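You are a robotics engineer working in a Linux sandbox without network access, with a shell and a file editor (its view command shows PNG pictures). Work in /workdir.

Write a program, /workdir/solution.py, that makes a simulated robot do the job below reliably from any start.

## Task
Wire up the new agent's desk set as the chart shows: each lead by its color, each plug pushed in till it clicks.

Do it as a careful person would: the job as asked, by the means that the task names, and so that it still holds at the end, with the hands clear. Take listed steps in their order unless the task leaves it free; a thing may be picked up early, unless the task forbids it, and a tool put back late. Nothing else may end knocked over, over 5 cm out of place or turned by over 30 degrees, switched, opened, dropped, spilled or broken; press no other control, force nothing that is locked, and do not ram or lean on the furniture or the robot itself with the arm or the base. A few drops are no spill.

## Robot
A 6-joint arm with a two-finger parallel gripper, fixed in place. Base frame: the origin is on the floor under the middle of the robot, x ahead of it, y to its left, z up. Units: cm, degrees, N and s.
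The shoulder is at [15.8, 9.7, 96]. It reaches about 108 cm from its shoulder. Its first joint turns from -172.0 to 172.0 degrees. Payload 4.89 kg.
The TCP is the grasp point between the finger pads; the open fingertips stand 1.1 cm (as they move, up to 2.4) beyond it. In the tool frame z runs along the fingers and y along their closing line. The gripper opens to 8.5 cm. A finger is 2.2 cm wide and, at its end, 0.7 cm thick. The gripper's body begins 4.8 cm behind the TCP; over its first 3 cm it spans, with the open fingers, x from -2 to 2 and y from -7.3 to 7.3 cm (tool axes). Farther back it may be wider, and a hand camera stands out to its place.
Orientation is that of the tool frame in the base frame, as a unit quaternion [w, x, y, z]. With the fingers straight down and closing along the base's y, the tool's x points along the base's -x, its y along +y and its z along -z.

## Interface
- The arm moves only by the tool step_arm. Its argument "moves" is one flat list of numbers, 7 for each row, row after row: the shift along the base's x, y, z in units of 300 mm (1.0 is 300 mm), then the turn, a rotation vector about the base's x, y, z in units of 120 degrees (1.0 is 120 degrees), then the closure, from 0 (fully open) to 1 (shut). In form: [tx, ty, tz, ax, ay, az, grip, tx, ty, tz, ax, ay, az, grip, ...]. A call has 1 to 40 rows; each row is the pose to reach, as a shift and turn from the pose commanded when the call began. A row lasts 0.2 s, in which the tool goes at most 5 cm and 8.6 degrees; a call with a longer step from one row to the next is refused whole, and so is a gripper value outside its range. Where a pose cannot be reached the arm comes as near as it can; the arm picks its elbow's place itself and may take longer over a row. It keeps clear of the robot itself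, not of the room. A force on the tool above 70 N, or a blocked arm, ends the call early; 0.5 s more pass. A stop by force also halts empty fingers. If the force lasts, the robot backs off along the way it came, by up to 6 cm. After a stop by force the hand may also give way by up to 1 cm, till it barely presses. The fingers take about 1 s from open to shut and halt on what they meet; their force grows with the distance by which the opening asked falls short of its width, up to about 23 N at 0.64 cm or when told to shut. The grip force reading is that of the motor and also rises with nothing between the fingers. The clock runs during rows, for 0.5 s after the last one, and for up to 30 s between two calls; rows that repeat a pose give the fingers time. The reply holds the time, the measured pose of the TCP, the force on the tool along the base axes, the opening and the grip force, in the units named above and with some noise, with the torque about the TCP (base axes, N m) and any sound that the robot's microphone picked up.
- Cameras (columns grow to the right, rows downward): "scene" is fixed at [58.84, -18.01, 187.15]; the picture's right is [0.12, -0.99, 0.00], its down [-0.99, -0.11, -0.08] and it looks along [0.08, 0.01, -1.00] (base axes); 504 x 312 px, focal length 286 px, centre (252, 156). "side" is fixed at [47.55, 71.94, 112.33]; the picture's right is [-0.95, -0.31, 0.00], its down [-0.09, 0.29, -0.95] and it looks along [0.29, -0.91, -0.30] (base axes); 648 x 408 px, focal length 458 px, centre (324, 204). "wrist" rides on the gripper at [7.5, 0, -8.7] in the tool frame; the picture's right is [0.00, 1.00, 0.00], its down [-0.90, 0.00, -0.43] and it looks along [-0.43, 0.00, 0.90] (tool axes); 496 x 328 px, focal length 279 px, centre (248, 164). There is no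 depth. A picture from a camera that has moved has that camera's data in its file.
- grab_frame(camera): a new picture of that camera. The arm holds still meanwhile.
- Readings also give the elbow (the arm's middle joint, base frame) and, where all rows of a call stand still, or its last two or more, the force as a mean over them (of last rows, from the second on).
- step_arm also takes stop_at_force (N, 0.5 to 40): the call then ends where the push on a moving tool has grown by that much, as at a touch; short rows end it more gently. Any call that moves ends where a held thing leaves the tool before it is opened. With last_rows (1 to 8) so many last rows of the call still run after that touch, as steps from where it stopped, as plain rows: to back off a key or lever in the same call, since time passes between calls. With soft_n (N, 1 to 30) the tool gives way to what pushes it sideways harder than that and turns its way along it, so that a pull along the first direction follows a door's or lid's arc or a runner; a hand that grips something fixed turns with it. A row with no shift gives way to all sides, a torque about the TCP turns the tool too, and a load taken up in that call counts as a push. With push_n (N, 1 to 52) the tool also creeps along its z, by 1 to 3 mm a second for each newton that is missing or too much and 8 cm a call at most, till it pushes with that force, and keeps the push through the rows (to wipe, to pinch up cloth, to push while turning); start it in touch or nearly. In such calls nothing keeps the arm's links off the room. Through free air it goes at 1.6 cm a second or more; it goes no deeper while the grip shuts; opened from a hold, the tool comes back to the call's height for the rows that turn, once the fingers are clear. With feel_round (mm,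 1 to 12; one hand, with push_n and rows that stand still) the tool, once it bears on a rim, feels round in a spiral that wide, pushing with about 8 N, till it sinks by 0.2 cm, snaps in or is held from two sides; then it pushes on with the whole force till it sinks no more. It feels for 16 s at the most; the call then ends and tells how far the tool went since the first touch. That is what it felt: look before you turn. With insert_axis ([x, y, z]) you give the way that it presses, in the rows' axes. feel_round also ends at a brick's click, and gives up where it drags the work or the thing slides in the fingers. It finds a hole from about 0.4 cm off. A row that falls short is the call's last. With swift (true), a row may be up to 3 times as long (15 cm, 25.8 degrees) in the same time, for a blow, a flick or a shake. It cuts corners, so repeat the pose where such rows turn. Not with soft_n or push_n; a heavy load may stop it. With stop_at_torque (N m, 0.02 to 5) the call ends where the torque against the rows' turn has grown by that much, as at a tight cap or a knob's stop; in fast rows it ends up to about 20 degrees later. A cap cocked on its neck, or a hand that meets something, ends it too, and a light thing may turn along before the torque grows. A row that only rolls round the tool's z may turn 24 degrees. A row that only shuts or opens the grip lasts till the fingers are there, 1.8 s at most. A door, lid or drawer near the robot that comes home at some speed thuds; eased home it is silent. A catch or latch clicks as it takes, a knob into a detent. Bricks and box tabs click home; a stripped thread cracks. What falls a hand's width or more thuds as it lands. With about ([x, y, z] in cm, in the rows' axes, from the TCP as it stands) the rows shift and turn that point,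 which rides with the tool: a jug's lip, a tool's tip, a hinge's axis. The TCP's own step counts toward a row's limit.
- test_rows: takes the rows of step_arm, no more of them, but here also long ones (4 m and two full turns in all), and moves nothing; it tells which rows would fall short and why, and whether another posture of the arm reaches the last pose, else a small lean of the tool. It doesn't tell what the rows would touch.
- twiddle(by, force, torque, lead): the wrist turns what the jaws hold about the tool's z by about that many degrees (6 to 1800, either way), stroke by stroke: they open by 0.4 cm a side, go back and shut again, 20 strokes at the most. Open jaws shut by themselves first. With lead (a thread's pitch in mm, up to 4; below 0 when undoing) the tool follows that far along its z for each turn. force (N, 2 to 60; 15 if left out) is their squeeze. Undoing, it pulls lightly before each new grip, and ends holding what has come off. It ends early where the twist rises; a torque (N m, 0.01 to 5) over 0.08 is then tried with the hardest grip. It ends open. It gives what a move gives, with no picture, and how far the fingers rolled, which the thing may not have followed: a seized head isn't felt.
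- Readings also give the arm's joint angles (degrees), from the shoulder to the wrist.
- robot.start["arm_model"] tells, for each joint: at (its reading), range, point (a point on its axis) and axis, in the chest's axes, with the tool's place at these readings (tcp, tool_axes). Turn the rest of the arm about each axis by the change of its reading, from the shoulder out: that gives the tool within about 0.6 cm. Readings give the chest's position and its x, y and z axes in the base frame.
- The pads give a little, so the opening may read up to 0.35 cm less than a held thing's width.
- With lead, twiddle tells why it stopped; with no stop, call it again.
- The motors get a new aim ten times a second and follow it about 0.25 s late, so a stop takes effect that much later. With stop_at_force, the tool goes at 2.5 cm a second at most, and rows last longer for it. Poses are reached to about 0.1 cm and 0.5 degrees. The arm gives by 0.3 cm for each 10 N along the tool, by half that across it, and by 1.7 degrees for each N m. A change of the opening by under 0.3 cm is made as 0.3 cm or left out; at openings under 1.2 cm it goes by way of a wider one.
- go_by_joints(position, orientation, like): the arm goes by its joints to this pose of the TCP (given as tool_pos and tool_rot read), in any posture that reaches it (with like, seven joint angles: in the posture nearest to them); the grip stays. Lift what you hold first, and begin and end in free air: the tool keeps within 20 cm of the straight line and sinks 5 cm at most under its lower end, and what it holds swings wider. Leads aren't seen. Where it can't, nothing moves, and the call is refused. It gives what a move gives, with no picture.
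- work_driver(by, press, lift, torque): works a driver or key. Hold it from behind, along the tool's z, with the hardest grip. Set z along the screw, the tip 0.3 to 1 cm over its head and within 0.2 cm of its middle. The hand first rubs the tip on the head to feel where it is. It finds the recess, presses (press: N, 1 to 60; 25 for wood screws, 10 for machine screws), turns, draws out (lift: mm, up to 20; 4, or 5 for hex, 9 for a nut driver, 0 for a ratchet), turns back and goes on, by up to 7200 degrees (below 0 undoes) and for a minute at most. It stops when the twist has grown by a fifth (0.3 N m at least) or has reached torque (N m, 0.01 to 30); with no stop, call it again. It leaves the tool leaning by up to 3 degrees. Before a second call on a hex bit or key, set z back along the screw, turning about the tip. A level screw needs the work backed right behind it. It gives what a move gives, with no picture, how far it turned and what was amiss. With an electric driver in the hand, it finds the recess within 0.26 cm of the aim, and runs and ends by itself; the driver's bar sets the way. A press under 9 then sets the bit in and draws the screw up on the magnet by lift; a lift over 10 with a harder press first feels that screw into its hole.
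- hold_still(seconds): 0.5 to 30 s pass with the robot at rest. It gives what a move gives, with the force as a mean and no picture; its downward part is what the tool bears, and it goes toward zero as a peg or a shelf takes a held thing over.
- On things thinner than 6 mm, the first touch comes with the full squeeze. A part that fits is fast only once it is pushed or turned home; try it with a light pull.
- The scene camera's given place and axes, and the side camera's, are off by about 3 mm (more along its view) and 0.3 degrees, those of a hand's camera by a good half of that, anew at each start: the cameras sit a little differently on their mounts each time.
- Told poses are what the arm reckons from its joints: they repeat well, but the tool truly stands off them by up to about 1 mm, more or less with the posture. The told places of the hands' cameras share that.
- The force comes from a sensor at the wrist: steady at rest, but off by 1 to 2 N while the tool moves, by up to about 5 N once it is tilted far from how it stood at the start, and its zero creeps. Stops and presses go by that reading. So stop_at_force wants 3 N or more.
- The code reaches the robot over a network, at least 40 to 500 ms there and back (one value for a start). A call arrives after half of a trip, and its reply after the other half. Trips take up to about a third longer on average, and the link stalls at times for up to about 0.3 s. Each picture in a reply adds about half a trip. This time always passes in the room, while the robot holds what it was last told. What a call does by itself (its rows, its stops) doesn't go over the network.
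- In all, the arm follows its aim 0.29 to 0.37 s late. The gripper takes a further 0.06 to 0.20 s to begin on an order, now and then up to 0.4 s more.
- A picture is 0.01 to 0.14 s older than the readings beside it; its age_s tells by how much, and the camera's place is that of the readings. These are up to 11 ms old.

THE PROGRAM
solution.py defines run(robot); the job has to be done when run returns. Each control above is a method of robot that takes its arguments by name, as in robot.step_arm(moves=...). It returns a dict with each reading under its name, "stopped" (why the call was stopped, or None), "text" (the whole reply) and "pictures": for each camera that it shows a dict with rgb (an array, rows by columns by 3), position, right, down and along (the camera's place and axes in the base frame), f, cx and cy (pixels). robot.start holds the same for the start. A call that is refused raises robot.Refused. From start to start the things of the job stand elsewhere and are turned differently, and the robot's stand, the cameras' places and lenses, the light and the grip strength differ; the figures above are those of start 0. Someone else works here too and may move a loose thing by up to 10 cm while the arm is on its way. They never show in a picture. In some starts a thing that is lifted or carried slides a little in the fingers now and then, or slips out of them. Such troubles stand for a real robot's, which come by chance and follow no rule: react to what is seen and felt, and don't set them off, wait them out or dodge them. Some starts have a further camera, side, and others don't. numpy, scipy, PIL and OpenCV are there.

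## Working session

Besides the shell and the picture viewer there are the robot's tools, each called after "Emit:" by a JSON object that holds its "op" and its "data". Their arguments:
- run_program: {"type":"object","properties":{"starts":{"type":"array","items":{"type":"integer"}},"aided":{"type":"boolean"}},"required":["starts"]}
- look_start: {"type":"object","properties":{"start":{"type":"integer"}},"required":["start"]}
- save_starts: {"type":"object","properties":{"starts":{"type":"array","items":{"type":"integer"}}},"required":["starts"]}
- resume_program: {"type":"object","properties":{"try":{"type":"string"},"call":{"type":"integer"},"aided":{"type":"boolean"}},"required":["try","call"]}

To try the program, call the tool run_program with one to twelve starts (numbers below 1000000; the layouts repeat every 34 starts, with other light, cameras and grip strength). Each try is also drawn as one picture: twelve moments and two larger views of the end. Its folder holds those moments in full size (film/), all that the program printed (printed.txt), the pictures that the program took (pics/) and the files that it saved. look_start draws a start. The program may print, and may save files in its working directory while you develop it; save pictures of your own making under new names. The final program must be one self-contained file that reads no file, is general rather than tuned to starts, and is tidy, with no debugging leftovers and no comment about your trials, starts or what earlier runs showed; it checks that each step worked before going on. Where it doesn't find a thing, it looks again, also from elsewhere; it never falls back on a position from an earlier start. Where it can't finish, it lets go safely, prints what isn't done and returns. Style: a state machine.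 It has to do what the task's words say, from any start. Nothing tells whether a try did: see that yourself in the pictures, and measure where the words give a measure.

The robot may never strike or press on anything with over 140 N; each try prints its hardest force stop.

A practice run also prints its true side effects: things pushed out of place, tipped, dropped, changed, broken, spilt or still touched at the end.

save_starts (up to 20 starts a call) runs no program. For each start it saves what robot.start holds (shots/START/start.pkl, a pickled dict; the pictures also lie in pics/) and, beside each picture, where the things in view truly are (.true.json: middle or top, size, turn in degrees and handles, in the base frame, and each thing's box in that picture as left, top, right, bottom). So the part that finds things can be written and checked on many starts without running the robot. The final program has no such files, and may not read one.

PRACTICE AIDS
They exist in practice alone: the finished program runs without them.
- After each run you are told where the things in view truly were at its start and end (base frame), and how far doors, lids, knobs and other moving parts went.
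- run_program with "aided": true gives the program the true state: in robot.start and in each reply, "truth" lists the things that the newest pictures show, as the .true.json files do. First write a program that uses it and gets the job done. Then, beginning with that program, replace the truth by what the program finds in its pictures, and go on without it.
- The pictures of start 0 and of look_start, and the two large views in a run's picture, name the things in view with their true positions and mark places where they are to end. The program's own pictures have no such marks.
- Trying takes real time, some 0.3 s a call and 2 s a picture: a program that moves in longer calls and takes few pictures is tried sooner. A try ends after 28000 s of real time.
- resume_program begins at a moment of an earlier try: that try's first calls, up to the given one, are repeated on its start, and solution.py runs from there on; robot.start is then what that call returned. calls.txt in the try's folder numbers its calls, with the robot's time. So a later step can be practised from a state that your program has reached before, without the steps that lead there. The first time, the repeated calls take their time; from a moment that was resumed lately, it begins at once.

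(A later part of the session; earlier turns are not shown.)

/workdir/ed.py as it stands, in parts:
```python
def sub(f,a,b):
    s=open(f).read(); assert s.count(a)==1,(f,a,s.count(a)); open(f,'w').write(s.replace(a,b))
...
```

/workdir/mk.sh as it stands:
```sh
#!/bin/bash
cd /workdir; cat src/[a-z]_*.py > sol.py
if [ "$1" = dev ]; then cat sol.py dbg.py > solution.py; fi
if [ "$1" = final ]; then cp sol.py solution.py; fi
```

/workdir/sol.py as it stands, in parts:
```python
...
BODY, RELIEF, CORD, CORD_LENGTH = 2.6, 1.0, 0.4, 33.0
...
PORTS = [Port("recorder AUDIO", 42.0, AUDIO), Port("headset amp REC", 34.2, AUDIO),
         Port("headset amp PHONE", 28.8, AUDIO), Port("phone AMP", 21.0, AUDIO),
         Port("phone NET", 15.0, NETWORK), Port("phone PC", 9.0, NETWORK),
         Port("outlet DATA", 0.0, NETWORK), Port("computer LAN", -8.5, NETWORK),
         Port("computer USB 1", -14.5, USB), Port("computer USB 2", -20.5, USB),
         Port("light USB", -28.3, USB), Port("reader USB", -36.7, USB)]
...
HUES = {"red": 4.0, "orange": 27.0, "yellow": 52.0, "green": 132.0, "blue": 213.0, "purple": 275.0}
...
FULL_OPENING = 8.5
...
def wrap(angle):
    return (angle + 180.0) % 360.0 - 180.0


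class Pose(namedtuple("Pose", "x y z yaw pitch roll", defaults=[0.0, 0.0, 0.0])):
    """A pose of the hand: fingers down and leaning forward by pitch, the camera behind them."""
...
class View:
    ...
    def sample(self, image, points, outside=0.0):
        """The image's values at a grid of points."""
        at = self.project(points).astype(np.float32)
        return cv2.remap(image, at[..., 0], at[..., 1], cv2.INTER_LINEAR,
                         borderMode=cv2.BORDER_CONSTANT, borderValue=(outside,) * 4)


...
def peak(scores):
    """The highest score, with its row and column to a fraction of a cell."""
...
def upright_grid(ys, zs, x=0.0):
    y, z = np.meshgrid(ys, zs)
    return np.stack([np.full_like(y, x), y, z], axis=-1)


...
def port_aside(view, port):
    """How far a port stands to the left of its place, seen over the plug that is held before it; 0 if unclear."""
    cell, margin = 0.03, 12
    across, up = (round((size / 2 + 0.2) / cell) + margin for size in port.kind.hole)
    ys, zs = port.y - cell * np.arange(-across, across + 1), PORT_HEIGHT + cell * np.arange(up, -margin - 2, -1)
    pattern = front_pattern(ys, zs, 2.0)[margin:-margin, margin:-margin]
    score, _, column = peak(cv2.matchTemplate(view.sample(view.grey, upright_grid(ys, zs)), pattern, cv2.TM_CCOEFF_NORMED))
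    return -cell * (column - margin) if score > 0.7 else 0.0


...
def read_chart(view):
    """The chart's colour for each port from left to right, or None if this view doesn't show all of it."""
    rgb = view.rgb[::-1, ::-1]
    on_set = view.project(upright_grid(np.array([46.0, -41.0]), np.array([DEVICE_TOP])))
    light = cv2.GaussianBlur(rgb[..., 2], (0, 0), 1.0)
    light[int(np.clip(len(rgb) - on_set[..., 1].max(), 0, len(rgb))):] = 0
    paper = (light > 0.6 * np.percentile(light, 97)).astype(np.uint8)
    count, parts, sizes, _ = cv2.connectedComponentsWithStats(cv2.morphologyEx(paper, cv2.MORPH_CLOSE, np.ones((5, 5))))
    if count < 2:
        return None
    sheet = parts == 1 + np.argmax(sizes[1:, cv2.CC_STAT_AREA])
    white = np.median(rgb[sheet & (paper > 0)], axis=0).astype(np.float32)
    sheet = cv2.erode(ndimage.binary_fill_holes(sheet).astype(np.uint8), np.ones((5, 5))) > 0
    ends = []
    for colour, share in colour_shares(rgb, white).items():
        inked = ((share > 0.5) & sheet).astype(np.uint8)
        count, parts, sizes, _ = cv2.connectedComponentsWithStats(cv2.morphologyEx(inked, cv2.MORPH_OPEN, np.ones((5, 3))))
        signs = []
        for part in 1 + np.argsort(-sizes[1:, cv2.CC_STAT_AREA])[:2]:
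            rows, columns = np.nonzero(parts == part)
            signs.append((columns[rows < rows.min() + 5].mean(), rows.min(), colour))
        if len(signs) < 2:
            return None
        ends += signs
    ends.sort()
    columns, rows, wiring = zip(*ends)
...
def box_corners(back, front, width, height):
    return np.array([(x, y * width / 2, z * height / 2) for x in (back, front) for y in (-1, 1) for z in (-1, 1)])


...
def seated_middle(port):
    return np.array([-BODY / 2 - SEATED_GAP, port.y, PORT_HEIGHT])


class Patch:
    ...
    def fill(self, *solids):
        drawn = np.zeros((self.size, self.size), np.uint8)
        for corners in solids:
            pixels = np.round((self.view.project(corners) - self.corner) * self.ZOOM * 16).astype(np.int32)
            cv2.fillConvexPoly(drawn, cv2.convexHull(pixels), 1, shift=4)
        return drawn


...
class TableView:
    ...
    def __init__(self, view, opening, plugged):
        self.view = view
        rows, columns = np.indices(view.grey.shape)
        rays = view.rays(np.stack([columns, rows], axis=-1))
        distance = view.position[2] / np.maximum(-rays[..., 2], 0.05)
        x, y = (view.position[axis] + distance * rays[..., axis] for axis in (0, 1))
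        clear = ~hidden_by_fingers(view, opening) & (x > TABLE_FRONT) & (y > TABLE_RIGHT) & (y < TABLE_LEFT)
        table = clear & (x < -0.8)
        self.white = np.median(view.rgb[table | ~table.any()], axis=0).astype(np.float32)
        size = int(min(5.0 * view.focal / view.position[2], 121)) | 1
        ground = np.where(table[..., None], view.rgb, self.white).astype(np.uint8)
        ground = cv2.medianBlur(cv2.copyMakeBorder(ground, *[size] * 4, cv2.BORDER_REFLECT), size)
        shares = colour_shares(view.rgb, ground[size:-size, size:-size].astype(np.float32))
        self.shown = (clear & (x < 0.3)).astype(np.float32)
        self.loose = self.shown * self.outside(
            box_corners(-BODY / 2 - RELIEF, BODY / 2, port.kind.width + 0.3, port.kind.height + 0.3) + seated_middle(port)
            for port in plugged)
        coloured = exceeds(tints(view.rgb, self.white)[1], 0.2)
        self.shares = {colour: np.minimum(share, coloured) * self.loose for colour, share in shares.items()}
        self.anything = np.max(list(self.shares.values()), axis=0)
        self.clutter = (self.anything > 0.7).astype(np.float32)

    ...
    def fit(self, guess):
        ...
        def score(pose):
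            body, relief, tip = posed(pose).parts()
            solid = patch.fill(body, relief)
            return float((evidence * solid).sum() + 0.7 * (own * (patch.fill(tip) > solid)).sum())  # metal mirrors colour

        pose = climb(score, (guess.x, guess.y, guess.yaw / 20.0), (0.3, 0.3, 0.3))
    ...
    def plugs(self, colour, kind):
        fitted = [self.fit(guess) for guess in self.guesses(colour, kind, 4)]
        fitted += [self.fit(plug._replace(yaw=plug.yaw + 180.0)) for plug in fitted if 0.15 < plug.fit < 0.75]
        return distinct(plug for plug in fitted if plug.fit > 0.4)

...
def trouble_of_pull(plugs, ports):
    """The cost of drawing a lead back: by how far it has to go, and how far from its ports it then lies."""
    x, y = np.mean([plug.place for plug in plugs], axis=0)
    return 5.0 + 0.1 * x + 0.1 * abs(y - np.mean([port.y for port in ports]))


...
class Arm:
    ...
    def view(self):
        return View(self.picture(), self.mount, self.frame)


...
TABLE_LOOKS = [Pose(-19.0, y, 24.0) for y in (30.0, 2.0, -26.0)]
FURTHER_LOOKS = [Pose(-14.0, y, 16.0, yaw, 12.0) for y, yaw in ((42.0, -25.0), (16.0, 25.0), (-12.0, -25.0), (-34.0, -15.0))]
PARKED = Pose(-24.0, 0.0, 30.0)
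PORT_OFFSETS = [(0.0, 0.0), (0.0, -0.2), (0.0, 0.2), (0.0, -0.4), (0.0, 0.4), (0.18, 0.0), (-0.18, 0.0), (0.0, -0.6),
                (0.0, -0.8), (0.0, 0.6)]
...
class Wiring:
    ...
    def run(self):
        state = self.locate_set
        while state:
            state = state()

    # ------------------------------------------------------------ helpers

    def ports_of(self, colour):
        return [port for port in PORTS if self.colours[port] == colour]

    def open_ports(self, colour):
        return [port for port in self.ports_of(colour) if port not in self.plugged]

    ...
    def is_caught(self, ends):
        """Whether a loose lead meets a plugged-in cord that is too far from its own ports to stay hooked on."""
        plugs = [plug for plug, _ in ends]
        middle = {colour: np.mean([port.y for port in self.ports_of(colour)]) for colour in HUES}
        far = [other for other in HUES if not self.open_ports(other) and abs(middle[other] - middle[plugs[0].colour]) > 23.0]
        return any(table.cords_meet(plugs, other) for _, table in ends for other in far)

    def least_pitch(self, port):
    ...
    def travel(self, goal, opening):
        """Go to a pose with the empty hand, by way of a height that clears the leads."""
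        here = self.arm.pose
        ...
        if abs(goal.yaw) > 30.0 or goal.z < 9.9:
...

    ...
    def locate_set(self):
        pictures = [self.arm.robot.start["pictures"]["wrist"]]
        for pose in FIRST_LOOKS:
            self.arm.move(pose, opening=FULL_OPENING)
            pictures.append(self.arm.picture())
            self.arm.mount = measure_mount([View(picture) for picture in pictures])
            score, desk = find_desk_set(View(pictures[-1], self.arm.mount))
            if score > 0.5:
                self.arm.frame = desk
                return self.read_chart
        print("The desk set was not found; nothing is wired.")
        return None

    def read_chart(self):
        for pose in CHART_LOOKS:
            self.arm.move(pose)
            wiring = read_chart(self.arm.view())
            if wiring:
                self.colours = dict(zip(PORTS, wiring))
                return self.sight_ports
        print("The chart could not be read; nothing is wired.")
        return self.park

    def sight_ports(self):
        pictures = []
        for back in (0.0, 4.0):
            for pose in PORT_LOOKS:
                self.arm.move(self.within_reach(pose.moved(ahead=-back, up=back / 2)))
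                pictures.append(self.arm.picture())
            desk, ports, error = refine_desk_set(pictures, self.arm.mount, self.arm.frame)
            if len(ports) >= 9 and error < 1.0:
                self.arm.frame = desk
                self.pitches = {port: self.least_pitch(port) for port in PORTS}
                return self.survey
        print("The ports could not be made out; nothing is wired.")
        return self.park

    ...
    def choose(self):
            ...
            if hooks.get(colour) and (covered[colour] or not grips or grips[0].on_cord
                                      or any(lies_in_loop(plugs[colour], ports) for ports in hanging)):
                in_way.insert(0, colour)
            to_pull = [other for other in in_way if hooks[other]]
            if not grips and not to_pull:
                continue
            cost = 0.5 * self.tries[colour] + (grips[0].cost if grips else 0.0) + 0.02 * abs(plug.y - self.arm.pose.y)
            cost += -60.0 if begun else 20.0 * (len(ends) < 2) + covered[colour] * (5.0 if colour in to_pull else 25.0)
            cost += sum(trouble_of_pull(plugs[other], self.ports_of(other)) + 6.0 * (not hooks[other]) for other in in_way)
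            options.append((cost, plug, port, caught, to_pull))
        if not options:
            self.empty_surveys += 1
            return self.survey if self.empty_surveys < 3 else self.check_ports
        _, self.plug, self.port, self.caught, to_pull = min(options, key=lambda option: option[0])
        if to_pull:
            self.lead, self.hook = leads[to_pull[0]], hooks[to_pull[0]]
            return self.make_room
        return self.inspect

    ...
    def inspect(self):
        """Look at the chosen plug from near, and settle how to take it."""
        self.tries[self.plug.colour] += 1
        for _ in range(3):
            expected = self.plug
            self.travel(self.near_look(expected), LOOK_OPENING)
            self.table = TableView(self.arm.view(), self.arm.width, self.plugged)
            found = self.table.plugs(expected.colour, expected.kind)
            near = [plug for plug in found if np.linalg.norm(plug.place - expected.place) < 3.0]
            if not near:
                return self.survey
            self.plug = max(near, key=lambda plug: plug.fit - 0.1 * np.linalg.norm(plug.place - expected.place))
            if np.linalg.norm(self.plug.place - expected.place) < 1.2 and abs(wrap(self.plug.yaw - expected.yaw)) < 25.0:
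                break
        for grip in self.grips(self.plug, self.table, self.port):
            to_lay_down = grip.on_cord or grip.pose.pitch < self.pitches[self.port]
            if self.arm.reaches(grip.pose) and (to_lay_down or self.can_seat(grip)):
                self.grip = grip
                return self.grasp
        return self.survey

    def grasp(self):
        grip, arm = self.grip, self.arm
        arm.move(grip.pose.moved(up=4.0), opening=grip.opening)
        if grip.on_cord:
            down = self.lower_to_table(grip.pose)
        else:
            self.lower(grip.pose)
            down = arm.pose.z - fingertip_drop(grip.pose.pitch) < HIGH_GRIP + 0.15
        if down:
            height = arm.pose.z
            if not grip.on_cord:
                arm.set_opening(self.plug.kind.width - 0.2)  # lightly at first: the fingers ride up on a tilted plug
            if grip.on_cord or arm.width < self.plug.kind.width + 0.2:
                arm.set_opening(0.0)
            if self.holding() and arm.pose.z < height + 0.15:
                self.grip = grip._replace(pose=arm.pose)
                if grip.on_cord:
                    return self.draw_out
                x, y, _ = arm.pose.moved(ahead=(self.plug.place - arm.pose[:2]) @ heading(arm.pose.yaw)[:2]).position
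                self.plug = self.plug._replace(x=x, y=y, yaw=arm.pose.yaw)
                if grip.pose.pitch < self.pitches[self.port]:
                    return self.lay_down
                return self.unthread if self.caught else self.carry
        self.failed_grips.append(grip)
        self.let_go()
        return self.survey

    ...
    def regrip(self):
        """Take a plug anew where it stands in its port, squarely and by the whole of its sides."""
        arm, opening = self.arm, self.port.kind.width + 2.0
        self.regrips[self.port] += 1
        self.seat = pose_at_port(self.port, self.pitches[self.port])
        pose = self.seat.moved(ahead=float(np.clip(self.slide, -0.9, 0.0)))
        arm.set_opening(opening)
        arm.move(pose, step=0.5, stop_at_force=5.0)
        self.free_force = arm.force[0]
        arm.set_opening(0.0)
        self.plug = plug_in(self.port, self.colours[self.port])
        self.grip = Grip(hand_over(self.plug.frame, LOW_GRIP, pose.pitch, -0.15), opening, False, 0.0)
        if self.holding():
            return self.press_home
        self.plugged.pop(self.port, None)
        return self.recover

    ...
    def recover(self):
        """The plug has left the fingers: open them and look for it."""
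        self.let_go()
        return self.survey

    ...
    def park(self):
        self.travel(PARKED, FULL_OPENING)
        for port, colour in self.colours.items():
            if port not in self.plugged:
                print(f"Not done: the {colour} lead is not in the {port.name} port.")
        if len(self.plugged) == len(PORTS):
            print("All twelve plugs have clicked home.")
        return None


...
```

```bash
cd /workdir && cat ed.py && python - <<'E'
from ed import *
sub(A,'''    score, _, column = peak(cv2.matchTemplate(view.sample(view.grey, upright_grid(ys, zs)), pattern, cv2.TM_CCOEFF_NORMED))
''','''    seen = view.sample(view.grey, upright_grid(ys, zs))
    score, _, column = peak(cv2.matchTemplate(seen, pattern, cv2.TM_CCOEFF_NORMED))
''')
sub(B,'''        inked = ((share > 0.5) & sheet).astype(np.uint8)
        count, parts, sizes, _ = cv2.connectedComponentsWithStats(cv2.morphologyEx(inked, cv2.MORPH_OPEN, np.ones((5, 3))))
''','''        inked = cv2.morphologyEx(((share > 0.5) & sheet).astype(np.uint8), cv2.MORPH_OPEN, np.ones((5, 3)))
        _, parts, sizes, _ = cv2.connectedComponentsWithStats(inked)
''')
sub(B,'''    count, parts, sizes, _ = cv2.connectedComponentsWithStats(cv2.morphologyEx(paper, cv2.MORPH_CLOSE, np.ones((5, 5))))
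''','''    closed = cv2.morphologyEx(paper, cv2.MORPH_CLOSE, np.ones((5, 5)))
    count, parts, sizes, _ = cv2.connectedComponentsWithStats(closed)
''')
sub(B,'''            box_corners(-BODY / 2 - RELIEF, BODY / 2, port.kind.width + 0.3, port.kind.height + 0.3) + seated_middle(port)
            for port in plugged)
''','''            box_corners(-BODY / 2 - RELIEF, BODY / 2, port.kind.width + 0.3, port.kind.height + 0.3)
            + seated_middle(port) for port in plugged)
''')
sub(B,'''            return float((evidence * solid).sum() + 0.7 * (own * (patch.fill(tip) > solid)).sum())  # metal mirrors colour
''','''            mirrored = own * (patch.fill(tip) > solid)  # a metal tip takes on the body's colour
            return float((evidence * solid).sum() + 0.7 * mirrored.sum())
''')
sub(J,'''FURTHER_LOOKS = [Pose(-14.0, y, 16.0, yaw, 12.0) for y, yaw in ((42.0, -25.0), (16.0, 25.0), (-12.0, -25.0), (-34.0, -15.0))]
''','''FURTHER_LOOKS = [Pose(-14.0, y, 16.0, yaw, 12.0)
                 for y, yaw in ((42.0, -25.0), (16.0, 25.0), (-12.0, -25.0), (-34.0, -15.0))]
''')
sub(J,'''        far = [other for other in HUES if not self.open_ports(other) and abs(middle[other] - middle[plugs[0].colour]) > 23.0]
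''','''        far = [other for other in HUES
               if not self.open_ports(other) and abs(middle[other] - middle[plugs[0].colour]) > 23.0]
''')
sub(J,'''            cost += sum(trouble_of_pull(plugs[other], self.ports_of(other)) + 6.0 * (not hooks[other]) for other in in_way)
''','''            cost += sum(trouble_of_pull(plugs[other], self.ports_of(other)) + 6.0 * (not hooks[other])
                        for other in in_way)
''')
sub(J,'''            if np.linalg.norm(self.plug.place - expected.place) < 1.2 and abs(wrap(self.plug.yaw - expected.yaw)) < 25.0:
                break
''','''            shift, twist = np.linalg.norm(self.plug.place - expected.place), abs(wrap(self.plug.yaw - expected.yaw))
            if shift < 1.2 and twist < 25.0:
                break
''')
sub(J,'''        while state:
            state = state()
''','''        while state:
            try:
                state = state()
            except self.arm.robot.Refused as refusal:
                print(f"The robot refused a call: {refusal}")
                state = self.park if self.colours and state != self.park else self.report
''')
sub(J,'''        print("The desk set was not found; nothing is wired.")
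        return None
''','''        print("The desk set was not found.")
        return self.report
''')
sub(J,'"The chart could not be read; nothing is wired."','"The chart could not be read."')
sub(J,'"The ports could not be made out; nothing is wired."','"The ports could not be made out."')
sub(J,'''        self.travel(PARKED, FULL_OPENING)
        for port, colour in self.colours.items():
            if port not in self.plugged:
                print(f"Not done: the {colour} lead is not in the {port.name} port.")
''','''        self.travel(PARKED, FULL_OPENING)
        return self.report

    def report(self):
        for port in PORTS:
            if port not in self.plugged:
                print(f"Not done: the {port.name} port has no plug in it.")
''')
sub(J,'''        self.failed_grips.append(grip)
''','''        print(f"The grip on the {self.plug.colour} lead did not hold; trying anew.")
        self.failed_grips.append(grip)
''')
sub(J,'''        """The plug has left the fingers: open them and look for it."""
''','''        """The plug has left the fingers: open them and look for it."""
        print(f"The {self.plug.colour} lead has slipped out of the fingers; looking for it.")
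''')
sub(J,'''        arm, opening = self.arm, self.port.kind.width + 2.0
''','''        print(f"The plug in the {self.port.name} port is not surely home; pressing it again.")
        arm, opening = self.arm, self.port.kind.width + 2.0
''')
E
./mk.sh dev; awk 'length>120{print FILENAME": "FNR": "length}' sol.py; python -c "import solution"; python -c "print([(n,n%34) for n in (102,104,105,106,107,108,110,111,114,117,118,119,120,125,126,127,128,129,130,131,132,133)])"
```

```text
def sub(f,a,b):
    s=open(f).read(); assert s.count(a)==1,(f,a,s.count(a)); open(f,'w').write(s.replace(a,b))
def between(f,a,b,new):
    s=open(f).read(); i=s.index(a); j=s.index(b,i) if b else len(s); open(f,'w').write(s[:i]+new+s[j:])
A,B,C,D,J=['src/%s.py'%n for n in('a_model','b_see','c_plan','d_arm','e_job')]
[(102, 0), (104, 2), (105, 3), (106, 4), (107, 5), (108, 6), (110, 8), (111, 9), (114, 12), (117, 15), (118, 16), (119, 17), (120, 18), (125, 23), (126, 24), (127, 25), (128, 26), (129, 27), (130, 28), (131, 29), (132, 30), (133, 31)]
```

Emit:
{"op": "run_program", "data": {"starts": [102,104,105,106,107,108,110,111,114,117,118,119]}}

```text
start 102: the program ran to its end; ended at 667 s after 418 calls; force stops 0; side effects: none; picture: runs/015_start102/film.png
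truly, at the start (base frame, cm): red lead middle [66.0, 7.6, 74.3]; red plug middle [77.1, 10.7, 74.5], turned -89.0 degrees; red plug middle [77.2, 4.7, 74.5], turned -89.0 degrees; green lead middle [61.8, 23.3, 74.3]; green plug middle [73.3, 24.3, 74.5], turned -100.0 degrees; green plug middle [72.3, 18.4, 74.5], turned -100.0 degrees; blue lead middle [61.6, -22.4, 74.3]; blue plug middle [72.8, -19.4, 74.6], turned -90.0 degrees; blue plug middle [72.7, -25.4, 74.6], turned -90.0 degrees; yellow lead middle [71.7, -5.1, 74.3]; yellow plug middle [82.3, -0.6, 74.6], turned -82.0 degrees; yellow plug middle [83.1, -6.5, 74.6], turned -82.0 degrees; purple lead middle [68.6, -54.6, 74.3]; purple plug middle [79.2, -50.6, 74.5], turned -85.0 degrees; purple plug middle [79.7, -56.5, 74.5], turned -85.0 degrees; orange lead middle [60.6, -39.0, 74.3]
truly, at the end (base frame, cm): red lead middle [74.3, 22.5, 75.8]; red plug middle [85.3, 26.5, 77.3], turned -90.0 degrees; red plug middle [85.3, 18.7, 77.3], turned -90.0 degrees; green lead middle [74.5, 9.2, 75.8]; green plug middle [85.3, 13.3, 77.3], turned -90.0 degrees; green plug middle [85.3, 5.5, 77.3], turned -90.0 degrees; blue lead middle [74.7, -7.9, 75.8]; blue plug middle [85.3, -0.5, 77.3], turned -90.0 degrees; blue plug middle [85.3, -15.5, 77.3], turned -90.0 degrees; yellow lead middle [75.0, -15.2, 75.7]; yellow plug middle [85.3, -6.5, 77.3], turned -90.0 degrees; yellow plug middle [85.3, -24.0, 77.3], turned -90.0 degrees; purple lead middle [74.6, -36.8, 75.7]; purple plug middle [85.1, -30.0, 77.3], turned -90.0 degrees; purple plug middle [85.1, -43.8, 77.3], turned -90.0 degrees; orange lead middle [74.8, -44.1, 75.8]
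                                                                                                                                                                                                                                                                                                                                                                                                                                                                                                                                                                                                                                                                                                                                                                                                                                                                                                                                                                                                                                                                                                                                                                                                                                                                                                                                                                                                                                                                                                                                                                                                                                                                                                                                                                                                                                                                                                                                                                                                                                                                                                                                                                                                                                                                                                                                                                                                                                                              
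SUMMARY t=667 plugged 12 {'make_room': 3, 'inspect': 13, 'grasp': 13, 'draw_out': 1, 'carry': 12, 'find_hole': 12, 'lay_down': 1} []

start 104: the program ran to its end; ended at 750 s after 455 calls; force stops 0; side effects: none; picture: runs/015_start104/film.png
truly, at the start (base frame, cm): red lead middle [62.1, 2.8, 74.3]; red plug middle [73.7, 3.1, 74.5], turned -104.0 degrees; red plug middle [72.3, -2.8, 74.5], turned -104.0 degrees; green lead middle [63.2, 22.9, 74.3]; green plug middle [74.4, 20.0, 74.5], turned -119.0 degrees; green plug middle [71.5, 14.7, 74.5], turned -119.0 degrees; blue lead middle [54.9, -29.1, 74.3]; blue plug middle [65.1, -23.6, 74.7], turned -77.0 degrees; blue plug middle [66.5, -29.5, 74.6], turned -77.0 degrees; yellow lead middle [65.6, -23.9, 74.3]; yellow plug middle [72.9, -14.9, 74.6], turned -54.0 degrees; yellow plug middle [76.4, -19.8, 74.6], turned -54.0 degrees; purple lead middle [55.4, -58.6, 74.3]; purple plug middle [63.3, -50.5, 74.5], turned -60.0 degrees; purple plug middle [66.3, -55.7, 74.5], turned -60.0 degrees; orange lead middle [60.4, -37.0, 74.3]
truly, at the end (base frame, cm): red lead middle [69.4, 13.2, 75.8]; red plug middle [80.4, 16.5, 77.3], turned -90.0 degrees; red plug middle [80.3, 8.7, 77.3], turned -90.0 degrees; green lead middle [69.3, -0.6, 75.8]; green plug middle [80.3, 3.3, 77.3], turned -90.0 degrees; green plug middle [80.3, -4.5, 77.3], turned -90.0 degrees; blue lead middle [69.7, -17.9, 75.7]; blue plug middle [80.3, -10.5, 77.3], turned -90.0 degrees; blue plug middle [80.3, -25.5, 77.3], turned -90.0 degrees; yellow lead middle [69.9, -25.4, 75.8]; yellow plug middle [80.3, -16.5, 77.3], turned -90.0 degrees; yellow plug middle [80.3, -34.0, 77.3], turned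 -90.0 degrees; purple lead middle [70.0, -46.3, 75.8]; purple plug middle [80.0, -40.1, 77.3], turned -87.0 degrees; purple plug middle [80.1, -53.9, 77.3], turned -90.0 degrees; orange lead middle [69.8, -54.3, 75.7]
                                                                                                                                                                                                                                                                                                                                                                                                                                                                                                                                                                                                                                                                                                                                                                                                                                                                                                                                                                                                                                                                                                                                                                                                                                                                                                                                                                                                                                                                                                                                                                                                                                                                                                                                                                                                                                                                                                                                                                                                                                                                                                                                                                                                                                                                     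                                                                                                                                                                                         
SUMMARY t=750 plugged 12 {'make_room': 3, 'inspect': 15, 'grasp': 15, 'draw_out': 3, 'carry': 12, 'find_hole': 12, 'lay_down': 3} []

start 105: the program ran to its end; ended at 716 s after 411 calls; force stops 0; side effects: none; picture: runs/015_start105/film.png
truly, at the start (base frame, cm): red lead middle [59.3, -19.0, 74.3]; red plug middle [70.3, -15.2, 74.5], turned -86.0 degrees; red plug middle [70.7, -21.2, 74.5], turned -86.0 degrees; green lead middle [61.6, 1.0, 74.3]; green plug middle [72.2, 5.5, 74.5], turned -82.0 degrees; green plug middle [73.1, -0.4, 74.5], turned -82.0 degrees; blue lead middle [57.0, -44.5, 74.3]; blue plug middle [66.9, -38.5, 74.6], turned -74.0 degrees; blue plug middle [68.6, -44.2, 74.6], turned -74.0 degrees; yellow lead middle [62.1, -30.4, 74.3]; yellow plug middle [73.5, -28.2, 74.6], turned -94.0 degrees; yellow plug middle [73.0, -34.2, 74.6], turned -94.0 degrees; purple lead middle [52.9, -69.7, 74.3]; purple plug middle [60.9, -61.7, 74.5], turned -61.0 degrees; purple plug middle [63.9, -66.9, 74.5], turned -61.0 degrees; orange lead middle [58.1, -53.7, 74.3]
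truly, at the end (base frame, cm): red lead middle [69.3, 2.7, 75.8]; red plug middle [80.3, 6.5, 77.3], turned -90.0 degrees; red plug middle [80.3, -1.3, 77.3], turned -90.0 degrees; green lead middle [69.3, -11.1, 75.8]; green plug middle [80.3, -6.7, 77.3], turned -90.0 degrees; green plug middle [80.4, -14.5, 77.3], turned -90.0 degrees; blue lead middle [69.7, -27.9, 75.7]; blue plug middle [80.3, -20.5, 77.3], turned -90.0 degrees; blue plug middle [80.3, -35.5, 77.3], turned -90.0 degrees; yellow lead middle [70.0, -35.3, 75.7]; yellow plug middle [80.3, -26.5, 77.3], turned -90.0 degrees; yellow plug middle [80.3, -44.0, 77.3], turned -90.0 degrees; purple lead middle [69.6, -56.9, 75.7]; purple plug middle [80.1, -50.0, 77.3], turned -90.0 degrees; purple plug middle [80.1, -63.8, 77.3], turned -90.0 degrees; orange lead middle [69.8, -64.1, 75.9]
                                                                                                                                                                                                                                                                                                                                                                                                                                                                                                                                                                                                                                                                                                                                                                                                                                                                                                                                                                                                                                                                                                                                                                                                                                                                                                                                                                                                                                                                                                                                                                                         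                                                                                                                                                                                                                                                                                                                                                                                                                                                                                                                                                                                                                                                                                                                                                                                                                                                                                                   
SUMMARY t=716 plugged 12 {'make_room': 3, 'inspect': 12, 'grasp': 12, 'carry': 12, 'find_hole': 12} []

start 106: the program ran to its end; ended at 845 s after 515 calls; force stops 0; side effects: none; picture: runs/015_start106/film.png
truly, at the start (base frame, cm): red lead middle [60.3, -11.9, 74.3]; red plug middle [70.6, -5.2, 74.5], turned -72.0 degrees; red plug middle [71.1, -11.6, 74.5], turned -66.0 degrees; green lead middle [56.5, 12.0, 74.3]; green plug middle [67.9, 9.9, 74.5], turned -115.0 degrees; green plug middle [65.3, 4.5, 74.5], turned -115.0 degrees; blue lead middle [55.9, -29.8, 74.3]; blue plug middle [65.7, -23.7, 74.6], turned -73.0 degrees; blue plug middle [67.4, -29.4, 74.6], turned -73.0 degrees; yellow lead middle [57.6, -19.0, 74.4]; yellow plug middle [66.0, -10.5, 74.6], turned -58.0 degrees; yellow plug middle [68.5, -16.2, 74.6], turned -59.0 degrees; purple lead middle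 [58.5, -60.7, 74.3]; purple plug middle [67.1, -53.2, 74.5], turned -64.0 degrees; purple plug middle [69.7, -58.6, 74.5], turned -64.0 degrees; orange lead middle [55.5, -47.9, 74.3]
truly, at the end (base frame, cm): red lead middle [64.3, 12.6, 75.8]; red plug middle [75.3, 16.5, 77.3], turned -90.0 degrees; red plug middle [75.3, 8.7, 77.3], turned -90.0 degrees; green lead middle [64.4, -1.5, 75.8]; green plug middle [75.3, 3.3, 77.3], turned -90.0 degrees; green plug middle [75.3, -4.5, 77.3], turned -90.0 degrees; blue lead middle [64.7, -17.9, 75.8]; blue plug middle [75.3, -10.5, 77.3], turned -90.0 degrees; blue plug middle [75.3, -25.5, 77.3], turned -90.0 degrees; yellow lead middle [65.0, -25.2, 75.7]; yellow plug middle [75.3, -16.5, 77.3], turned -90.0 degrees; yellow plug middle [75.3, -34.0, 77.3], turned -90.0 degrees; purple lead middle [64.6, -46.9, 75.7]; purple plug middle [75.1, -40.0, 77.3], turned -90.0 degrees; purple plug middle [75.1, -53.8, 77.3], turned -90.0 degrees; orange lead middle [64.8, -54.1, 75.8]
                                                                                                                                                                                                                                                                                                                                                                                                                                                                                                                                                                                                                                                                                                                                                                                                                                                                                                                                                                                                                                                                                                                                                                                                                                                                                                                                                                                                  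                                                                                                                                                                                                                                                                                                                                                                                                                                                                                                                                                                                                                                                                                                                                                                                                                                                                                                                                                                                                                                                            
SUMMARY t=845 plugged 12 {'make_room': 3, 'inspect': 16, 'grasp': 16, 'draw_out': 4, 'carry': 12, 'find_hole': 12, 'lay_down': 4} []

start 107: the program ran to its end; ended at 675 s after 413 calls; force stops 0; side effects: none; picture: runs/015_start107/film.png
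truly, at the start (base frame, cm): red lead middle [45.1, -10.8, 74.3]; red plug middle [56.7, -9.5, 74.5], turned -98.0 degrees; red plug middle [55.8, -15.4, 74.6], turned -98.0 degrees; green lead middle [50.0, 11.1, 74.3]; green plug middle [61.3, 8.9, 74.5], turned -116.0 degrees; green plug middle [58.7, 3.5, 74.5], turned -116.0 degrees; blue lead middle [52.3, -29.9, 74.3]; blue plug middle [63.8, -28.9, 74.6], turned -100.0 degrees; blue plug middle [62.8, -34.8, 74.6], turned -100.0 degrees; yellow lead middle [56.0, -17.8, 74.3]; yellow plug middle [67.2, -13.5, 74.6], turned -106.0 degrees; yellow plug middle [65.6, -19.3, 74.6], turned -106.0 degrees; purple lead middle [52.3, -62.2, 74.3]; purple plug middle [63.4, -59.7, 74.5], turned -93.0 degrees; purple plug middle [63.1, -65.7, 74.5], turned -93.0 degrees; orange lead middle [45.6, -45.0, 74.3]
truly, at the end (base frame, cm): red lead middle [59.3, 7.5, 75.7]; red plug middle [70.3, 11.5, 77.3], turned -90.0 degrees; red plug middle [70.3, 3.7, 77.3], turned -90.0 degrees; green lead middle [59.3, -5.7, 75.8]; green plug middle [70.4, -1.7, 77.3], turned -90.0 degrees; green plug middle [70.3, -9.5, 77.3], turned -90.0 degrees; blue lead middle [59.7, -22.9, 75.8]; blue plug middle [70.3, -15.5, 77.3], turned -90.0 degrees; blue plug middle [70.3, -30.5, 77.3], turned -90.0 degrees; yellow lead middle [60.6, -32.0, 75.7]; yellow plug middle [70.3, -21.5, 77.3], turned -90.0 degrees; yellow plug middle [70.3, -39.0, 77.3], turned -90.0 degrees; purple lead middle [59.6, -51.9, 75.8]; purple plug middle [70.1, -45.0, 77.3], turned -90.0 degrees; purple plug middle [70.1, -58.8, 77.3], turned -90.0 degrees; orange lead middle [59.8, -59.1, 75.9]
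                                                                                                                                                                                                                                                                                                                                                                                                                                                                                                                                                                                                                                                                                                                                                                                                                                                                                                                                                                                                                                                                                                                                                                                                                                                                                                                                                                                                                                                                                                                                                                                                                                                                                                                                                                                                                                                                                                                                                                                                                                                                                                                                                                                                                                                                                                                                                                                                                                                                               
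SUMMARY t=675 plugged 12 {'make_room': 3, 'inspect': 12, 'grasp': 12, 'carry': 12, 'find_hole': 12, 'regrip': 1} []

start 108: the program ran to its end; ended at 755 s after 475 calls; force stops 0; side effects: none; picture: runs/015_start108/film.png
truly, at the start (base frame, cm): red lead middle [49.4, -7.7, 74.3]; red plug middle [60.3, -3.7, 74.5], turned -85.0 degrees; red plug middle [60.9, -9.7, 74.5], turned -85.0 degrees; green lead middle [46.6, 7.3, 74.3]; green plug middle [57.7, 11.0, 74.5], turned -87.0 degrees; green plug middle [58.0, 5.0, 74.5], turned -87.0 degrees; blue lead middle [51.0, -32.2, 74.3]; blue plug middle [62.6, -31.9, 74.6], turned -102.0 degrees; blue plug middle [61.1, -37.8, 74.6], turned -107.0 degrees; yellow lead middle [53.6, -24.4, 74.3]; yellow plug middle [64.8, -20.9, 74.6], turned -85.0 degrees; yellow plug middle [64.7, -26.8, 74.6], turned -89.0 degrees; purple lead middle [53.0, -62.6, 74.3]; purple plug middle [64.2, -64.7, 74.5], turned -116.0 degrees; purple plug middle [61.5, -70.1, 74.5], turned -116.0 degrees; orange lead middle [49.3, -46.3, 74.3]
truly, at the end (base frame, cm): red lead middle [60.0, 4.9, 75.8]; red plug middle [70.4, 11.5, 77.3], turned -90.0 degrees; red plug middle [70.4, 3.7, 77.3], turned -90.0 degrees; green lead middle [59.7, -4.4, 75.8]; green plug middle [70.3, -1.7, 77.3], turned -90.0 degrees; green plug middle [70.3, -9.5, 77.3], turned -90.0 degrees; blue lead middle [59.7, -22.9, 75.7]; blue plug middle [70.3, -15.5, 77.3], turned -90.0 degrees; blue plug middle [70.3, -30.5, 77.3], turned -90.0 degrees; yellow lead middle [60.0, -30.4, 75.8]; yellow plug middle [70.3, -21.5, 77.3], turned -90.0 degrees; yellow plug middle [70.3, -39.0, 77.3], turned -90.0 degrees; purple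 lead middle [59.6, -51.9, 75.8]; purple plug middle [70.1, -45.1, 77.3], turned -90.0 degrees; purple plug middle [70.1, -58.8, 77.3], turned -90.0 degrees; orange lead middle [59.8, -59.2, 75.8]
                                                                                                                                                                                                                                                                                                                                                                                                                                                                                                                                                                                                                                                                                                                                                                                                                                                                                                                                                                                                                                                                                                                                                                                                                                                                                                                                                                                                                                                                                                                                                                                                                                                                                                                                                                                                                                                                                                                                                                                                                                                                                                                                                                                                                                                                                           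                                                                                                                                                      
SUMMARY t=755 plugged 12 {'make_room': 3, 'inspect': 16, 'grasp': 16, 'draw_out': 3, 'carry': 12, 'find_hole': 12, 'regrip': 1, 'lay_down': 3} []

start 110: the program ran to its end; ended at 829 s after 413 calls; force stops 0; side effects: none; picture: runs/015_start110/film.png
truly, at the start (base frame, cm): red lead middle [50.4, -10.1, 74.3]; red plug middle [61.5, -13.4, 74.5], turned -122.0 degrees; red plug middle [58.4, -18.5, 74.5], turned -122.0 degrees; green lead middle [53.1, 6.3, 74.3]; green plug middle [64.6, 8.1, 74.5], turned -96.0 degrees; green plug middle [64.0, 2.2, 74.5], turned -96.0 degrees; blue lead middle [54.4, -31.5, 74.4]; blue plug middle [65.4, -35.1, 74.6], turned -124.0 degrees; blue plug middle [62.2, -40.2, 74.6], turned -123.0 degrees; yellow lead middle [55.3, -23.7, 74.3]; yellow plug middle [67.1, -22.3, 74.6], turned -95.0 degrees; yellow plug middle [65.6, -27.7, 74.6], turned -97.0 degrees; purple lead middle [57.3, -67.4, 74.3]; purple plug middle [68.5, -65.2, 74.5], turned -94.0 degrees; purple plug middle [68.0, -71.2, 74.5], turned -94.0 degrees; orange lead middle [53.0, -44.3, 74.3]
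truly, at the end (base frame, cm): red lead middle [59.3, 2.7, 75.8]; red plug middle [70.3, 6.5, 77.3], turned -90.0 degrees; red plug middle [70.3, -1.3, 77.3], turned -90.0 degrees; green lead middle [59.7, -8.4, 75.9]; green plug middle [70.3, -6.7, 77.3], turned -90.0 degrees; green plug middle [70.3, -14.5, 77.3], turned -90.0 degrees; blue lead middle [59.7, -28.0, 75.8]; blue plug middle [70.3, -20.5, 77.3], turned -90.0 degrees; blue plug middle [70.3, -35.5, 77.3], turned -90.0 degrees; yellow lead middle [60.0, -35.3, 75.7]; yellow plug middle [70.3, -26.5, 77.3], turned -90.0 degrees; yellow plug middle [70.3, -44.0, 77.3], turned -90.0 degrees; purple lead middle [59.6, -56.9, 75.7]; purple plug middle [70.1, -50.0, 77.3], turned -90.0 degrees; purple plug middle [70.1, -63.8, 77.3], turned -90.0 degrees; orange lead middle [59.8, -64.1, 75.8]
                                                                                                                                                                                                                                                                                                                                                                                                                                                                                                                                                                                                                                                                                                                                                                                                                                                                                                                                                                                                                                                                                                                                                                                                                                                                                                                                                                                                                                                                                                                                                                                          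                                                                                                                                                                                                                                                                                                                                                                                                                                                                                                                                                                                                                                                                                                                                                                                                                                                                    
SUMMARY t=829 plugged 12 {'make_room': 3, 'inspect': 14, 'grasp': 14, 'draw_out': 1, 'carry': 12, 'find_hole': 12, 'lay_down': 1} []

start 111: the program ran to its end; ended at 945 s after 469 calls; force stops 0; side effects: none; picture: runs/015_start111/film.png
truly, at the start (base frame, cm): red lead middle [57.2, -11.1, 74.3]; red plug middle [67.3, -5.3, 74.5], turned -75.0 degrees; red plug middle [68.9, -11.0, 74.5], turned -75.0 degrees; green lead middle [53.5, 5.5, 74.3]; green plug middle [64.8, 8.2, 74.5], turned -91.0 degrees; green plug middle [64.6, 2.2, 74.5], turned -91.0 degrees; blue lead middle [57.8, -41.1, 74.3]; blue plug middle [65.9, -32.9, 74.6], turned -60.0 degrees; blue plug middle [69.0, -38.0, 74.6], turned -60.0 degrees; yellow lead middle [55.7, -23.1, 74.3]; yellow plug middle [67.1, -21.4, 74.6], turned -97.0 degrees; yellow plug middle [66.4, -27.4, 74.6], turned -97.0 degrees; purple lead middle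 [59.4, -70.9, 74.3]; purple plug middle [68.9, -64.7, 74.5], turned -73.0 degrees; purple plug middle [70.7, -70.5, 74.5], turned -73.0 degrees; orange lead middle [56.7, -54.3, 74.3]
truly, at the end (base frame, cm): red lead middle [64.3, 7.4, 75.8]; red plug middle [75.4, 11.5, 77.3], turned -90.0 degrees; red plug middle [75.4, 3.7, 77.3], turned -90.0 degrees; green lead middle [64.4, -6.4, 75.8]; green plug middle [75.3, -1.7, 77.3], turned -90.0 degrees; green plug middle [75.3, -9.5, 77.3], turned -90.0 degrees; blue lead middle [64.7, -23.0, 75.7]; blue plug middle [75.3, -15.5, 77.3], turned -90.0 degrees; blue plug middle [75.3, -30.5, 77.3], turned -90.0 degrees; yellow lead middle [65.0, -30.4, 75.8]; yellow plug middle [75.3, -21.5, 77.3], turned -90.0 degrees; yellow plug middle [75.3, -39.0, 77.3], turned -90.0 degrees; purple lead middle [64.6, -52.0, 75.7]; purple plug middle [75.1, -45.1, 77.3], turned -90.0 degrees; purple plug middle [75.1, -58.9, 77.3], turned -90.0 degrees; orange lead middle [64.8, -59.2, 75.8]
                                                                                                                                                                                                                                                                                                                                                                                                                                                                                                                                                                                                                                                                                                                                                                                                                                                                                                                                                                                                                                                                                                                                                                                                                                                                                                                                                                                                  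                                                                                                                                                                                                                                                                                                                                                                                                                                                                                                                                                                                                                                                                                                                                                                                                                                                                                                                                                                                                                                                            
SUMMARY t=944 plugged 12 {'make_room': 3, 'inspect': 16, 'grasp': 16, 'draw_out': 4, 'carry': 12, 'find_hole': 12, 'lay_down': 4} []

start 114: the program ran to its end; ended at 718 s after 424 calls; force stops 0; side effects: none; picture: runs/015_start114/film.png
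truly, at the start (base frame, cm): red lead middle [55.3, -11.7, 74.3]; red plug middle [66.0, -7.4, 74.5], turned -83.0 degrees; red plug middle [66.7, -13.4, 74.5], turned -83.0 degrees; green lead middle [45.8, 2.9, 74.3]; green plug middle [57.1, 0.3, 74.5], turned -118.0 degrees; green plug middle [54.3, -5.0, 74.5], turned -118.0 degrees; blue lead middle [55.0, -42.1, 74.3]; blue plug middle [65.5, -37.4, 74.6], turned -81.0 degrees; blue plug middle [66.5, -43.3, 74.6], turned -81.0 degrees; yellow lead middle [56.4, -26.9, 74.3]; yellow plug middle [64.8, -18.9, 74.6], turned -61.0 degrees; yellow plug middle [67.7, -24.2, 74.6], turned -61.0 degrees; purple lead middle [56.0, -66.9, 74.3]; purple plug middle [67.3, -66.3, 74.5], turned -102.0 degrees; purple plug middle [66.1, -72.1, 74.5], turned -102.0 degrees; orange lead middle [53.1, -52.0, 74.3]
truly, at the end (base frame, cm): red lead middle [59.3, 2.5, 75.8]; red plug middle [70.4, 6.5, 77.3], turned -90.0 degrees; red plug middle [70.3, -1.3, 77.3], turned -90.0 degrees; green lead middle [59.6, -12.1, 75.7]; green plug middle [70.3, -6.7, 77.3], turned -90.0 degrees; green plug middle [70.3, -14.5, 77.3], turned -90.0 degrees; blue lead middle [59.7, -27.9, 75.8]; blue plug middle [70.3, -20.5, 77.3], turned -90.0 degrees; blue plug middle [70.3, -35.5, 77.3], turned -90.0 degrees; yellow lead middle [60.0, -35.3, 75.7]; yellow plug middle [70.3, -26.5, 77.3], turned -90.0 degrees; yellow plug middle [70.3, -44.0, 77.3], turned -90.0 degrees; purple lead middle [59.6, -56.8, 75.7]; purple plug middle [70.1, -50.0, 77.3], turned -90.0 degrees; purple plug middle [70.1, -63.8, 77.3], turned -90.0 degrees; orange lead middle [59.8, -64.1, 75.8]
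                                                                                                                                                                                                                                                                                                                                                                                                                                                                                                                                                                                                                                                                                                                                                                                                                                                                                                                                                                                                                                                                                                                                                                                                                                                                                                                                                                                                                                                                                                                                                                                                                                                                                                                                                                                                                                                                                                                                                                                                                                                                                                                                                                                                                                                                                                                                                                                                                                                              
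SUMMARY t=718 plugged 12 {'make_room': 3, 'inspect': 13, 'grasp': 13, 'draw_out': 1, 'carry': 12, 'find_hole': 12, 'lay_down': 1} []

start 117: the program ran to its end; ended at 743 s after 388 calls; force stops 0; side effects: none; picture: runs/015_start117/film.png
truly, at the start (base frame, cm): red lead middle [61.7, 1.4, 74.3]; red plug middle [73.7, 1.8, 74.5], turned -130.0 degrees; red plug middle [69.9, -2.8, 74.5], turned -130.0 degrees; green lead middle [54.5, 6.4, 74.3]; green plug middle [65.3, 10.8, 74.5], turned -83.0 degrees; green plug middle [66.0, 4.8, 74.5], turned -83.0 degrees; blue lead middle [52.3, -41.1, 74.3]; blue plug middle [61.3, -33.7, 74.6], turned -66.0 degrees; blue plug middle [63.7, -39.2, 74.6], turned -66.0 degrees; yellow lead middle [53.0, -19.3, 74.3]; yellow plug middle [64.6, -19.3, 74.6], turned -105.0 degrees; yellow plug middle [63.0, -25.1, 74.6], turned -105.0 degrees; purple lead middle [61.7, -56.7, 74.3]; purple plug middle [73.5, -55.2, 74.5], turned -121.0 degrees; purple plug middle [70.4, -60.4, 74.5], turned -121.0 degrees; orange lead middle [54.6, -52.4, 74.3]
truly, at the end (base frame, cm): red lead middle [65.9, 3.4, 75.8]; red plug middle [75.4, 11.5, 77.3], turned -90.0 degrees; red plug middle [75.3, 3.7, 77.3], turned -90.0 degrees; green lead middle [64.3, -5.7, 75.8]; green plug middle [75.3, -1.7, 77.3], turned -90.0 degrees; green plug middle [75.3, -9.5, 77.3], turned -90.0 degrees; blue lead middle [64.7, -23.0, 75.7]; blue plug middle [75.3, -15.5, 77.3], turned -90.0 degrees; blue plug middle [75.3, -30.5, 77.3], turned -90.0 degrees; yellow lead middle [64.9, -30.3, 75.8]; yellow plug middle [75.3, -21.5, 77.3], turned -90.0 degrees; yellow plug middle [75.3, -39.0, 77.3], turned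 -90.0 degrees; purple lead middle [65.1, -54.2, 75.8]; purple plug middle [75.1, -45.0, 77.3], turned -90.0 degrees; purple plug middle [75.0, -58.8, 77.3], turned -91.0 degrees; orange lead middle [64.8, -59.2, 75.9]
                                                                                                                                                                                                                                                                                                                                                                                                                                                                                                                                                                                                                                                                                                                                                                                                                                                                                                                                                                                                                                                                                                                                                                                                                                                                                                                                                                                                                                                                                                                                                                                                                                                                                                                                                                                                                                                                                                                                                                                                                                                                                                                                                                                                                                                                     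                                                                                                                                                                                                                       
SUMMARY t=742 plugged 12 {'make_room': 3, 'inspect': 12, 'grasp': 12, 'carry': 12, 'find_hole': 12} []

start 118: the program ran to its end; ended at 832 s after 436 calls; force stops 0; side effects: none; picture: runs/015_start118/film.png
truly, at the start (base frame, cm): red lead middle [60.9, 2.1, 74.3]; red plug middle [72.0, 6.2, 74.5], turned -79.0 degrees; red plug middle [72.0, -0.1, 74.5], turned -86.0 degrees; green lead middle [65.3, 11.5, 74.3]; green plug middle [75.8, 16.4, 74.5], turned -80.0 degrees; green plug middle [76.9, 10.5, 74.5], turned -80.0 degrees; blue lead middle [64.8, -18.9, 74.3]; blue plug middle [76.2, -20.9, 74.6], turned -115.0 degrees; blue plug middle [73.6, -26.4, 74.6], turned -115.0 degrees; yellow lead middle [66.7, -8.3, 74.3]; yellow plug middle [78.3, -7.8, 74.6], turned -99.0 degrees; yellow plug middle [76.9, -13.7, 74.6], turned -103.0 degrees; purple lead middle [67.2, -48.7, 74.3]; purple plug middle [78.8, -47.7, 74.5], turned -99.0 degrees; purple plug middle [77.0, -53.6, 74.5], turned -98.0 degrees; orange lead middle [63.9, -44.0, 74.4]
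truly, at the end (base frame, cm): red lead middle [69.3, 17.6, 75.8]; red plug middle [80.3, 21.5, 77.3], turned -90.0 degrees; red plug middle [80.3, 13.7, 77.3], turned -90.0 degrees; green lead middle [69.4, 3.4, 75.7]; green plug middle [80.3, 8.3, 77.3], turned -90.0 degrees; green plug middle [80.3, 0.5, 77.3], turned -90.0 degrees; blue lead middle [69.7, -12.9, 75.8]; blue plug middle [80.3, -5.5, 77.3], turned -90.0 degrees; blue plug middle [80.3, -20.5, 77.3], turned -90.0 degrees; yellow lead middle [70.0, -20.3, 75.7]; yellow plug middle [80.3, -11.5, 77.3], turned -90.0 degrees; yellow plug middle [80.3, -29.0, 77.3], turned -90.0 degrees; purple lead middle [70.1, -44.1, 76.0]; purple plug middle [80.1, -35.0, 77.3], turned -90.0 degrees; purple plug middle [80.1, -48.8, 77.4], turned -90.0 degrees; orange lead middle [69.9, -48.0, 75.9]
                                                                                                                                                                                                                                                                                                                                                                                                                                                                                                                                                                                                                                                                                                                                                                                                                                                                                                                                                                                                                                                                                                                                                                                                                                                                                                                                                                                                                                                                                                                                                                                             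                                                                                                                                                                                                                                                                                                                                                                                                                                                                                                                                                                                                                                                                                                                                                                                                                                                   
SUMMARY t=832 plugged 12 {'make_room': 2, 'inspect': 15, 'grasp': 15, 'draw_out': 2, 'carry': 13, 'find_hole': 12, 'lay_down': 2, 'recover': 1} []

start 119: the program ran to its end; ended at 798 s after 406 calls; force stops 0; side effects: none; picture: runs/015_start119/film.png
truly, at the start (base frame, cm): red lead middle [51.2, -14.1, 74.3]; red plug middle [61.3, -8.4, 74.5], turned -76.0 degrees; red plug middle [62.8, -14.2, 74.5], turned -76.0 degrees; green lead middle [61.5, 2.2, 74.3]; green plug middle [72.9, 4.5, 74.5], turned -93.0 degrees; green plug middle [72.5, -1.5, 74.5], turned -93.0 degrees; blue lead middle [56.2, -31.6, 74.3]; blue plug middle [67.6, -29.3, 74.6], turned -93.0 degrees; blue plug middle [67.2, -35.3, 74.6], turned -93.0 degrees; yellow lead middle [61.5, -19.7, 74.3]; yellow plug middle [72.1, -15.1, 74.6], turned -82.0 degrees; yellow plug middle [73.0, -21.0, 74.6], turned -82.0 degrees; purple lead middle [56.5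, -69.7, 74.3]; purple plug middle [63.5, -60.7, 74.5], turned -53.0 degrees; purple plug middle [67.1, -65.5, 74.5], turned -53.0 degrees; orange lead middle [56.7, -45.7, 74.3]
truly, at the end (base frame, cm): red lead middle [64.3, 7.7, 75.7]; red plug middle [75.3, 11.5, 77.3], turned -90.0 degrees; red plug middle [75.3, 3.7, 77.3], turned -90.0 degrees; green lead middle [64.3, -5.6, 75.7]; green plug middle [75.3, -1.7, 77.3], turned -90.0 degrees; green plug middle [75.3, -9.5, 77.3], turned -90.0 degrees; blue lead middle [64.7, -22.9, 75.8]; blue plug middle [75.3, -15.5, 77.3], turned -90.0 degrees; blue plug middle [75.3, -30.5, 77.3], turned -90.0 degrees; yellow lead middle [65.0, -30.3, 75.7]; yellow plug middle [75.3, -21.5, 77.3], turned -90.0 degrees; yellow plug middle [75.3, -39.0, 77.3], turned -90.0 degrees; purple lead middle [64.6, -51.9, 75.8]; purple plug middle [75.1, -45.0, 77.3], turned -90.0 degrees; purple plug middle [75.1, -58.8, 77.3], turned -90.0 degrees; orange lead middle [64.7, -59.0, 75.7]
                                                                                                                                                                                                                                                                                                                                                                                                                                                                                                                                                                                                                                                                                                                                                                                                                                                                                                                                                                                                                                                                                                                                                                                                                                                                                                                                                                                                        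                                                                                                                                                                                                                                                                                                                                                                                                                                                                                                                                                                                                                                                                                                                                                                                                                                                                                                                                                                                                                                                                                    
SUMMARY t=798 plugged 12 {'make_room': 3, 'inspect': 12, 'grasp': 12, 'carry': 12, 'find_hole': 12} []
```

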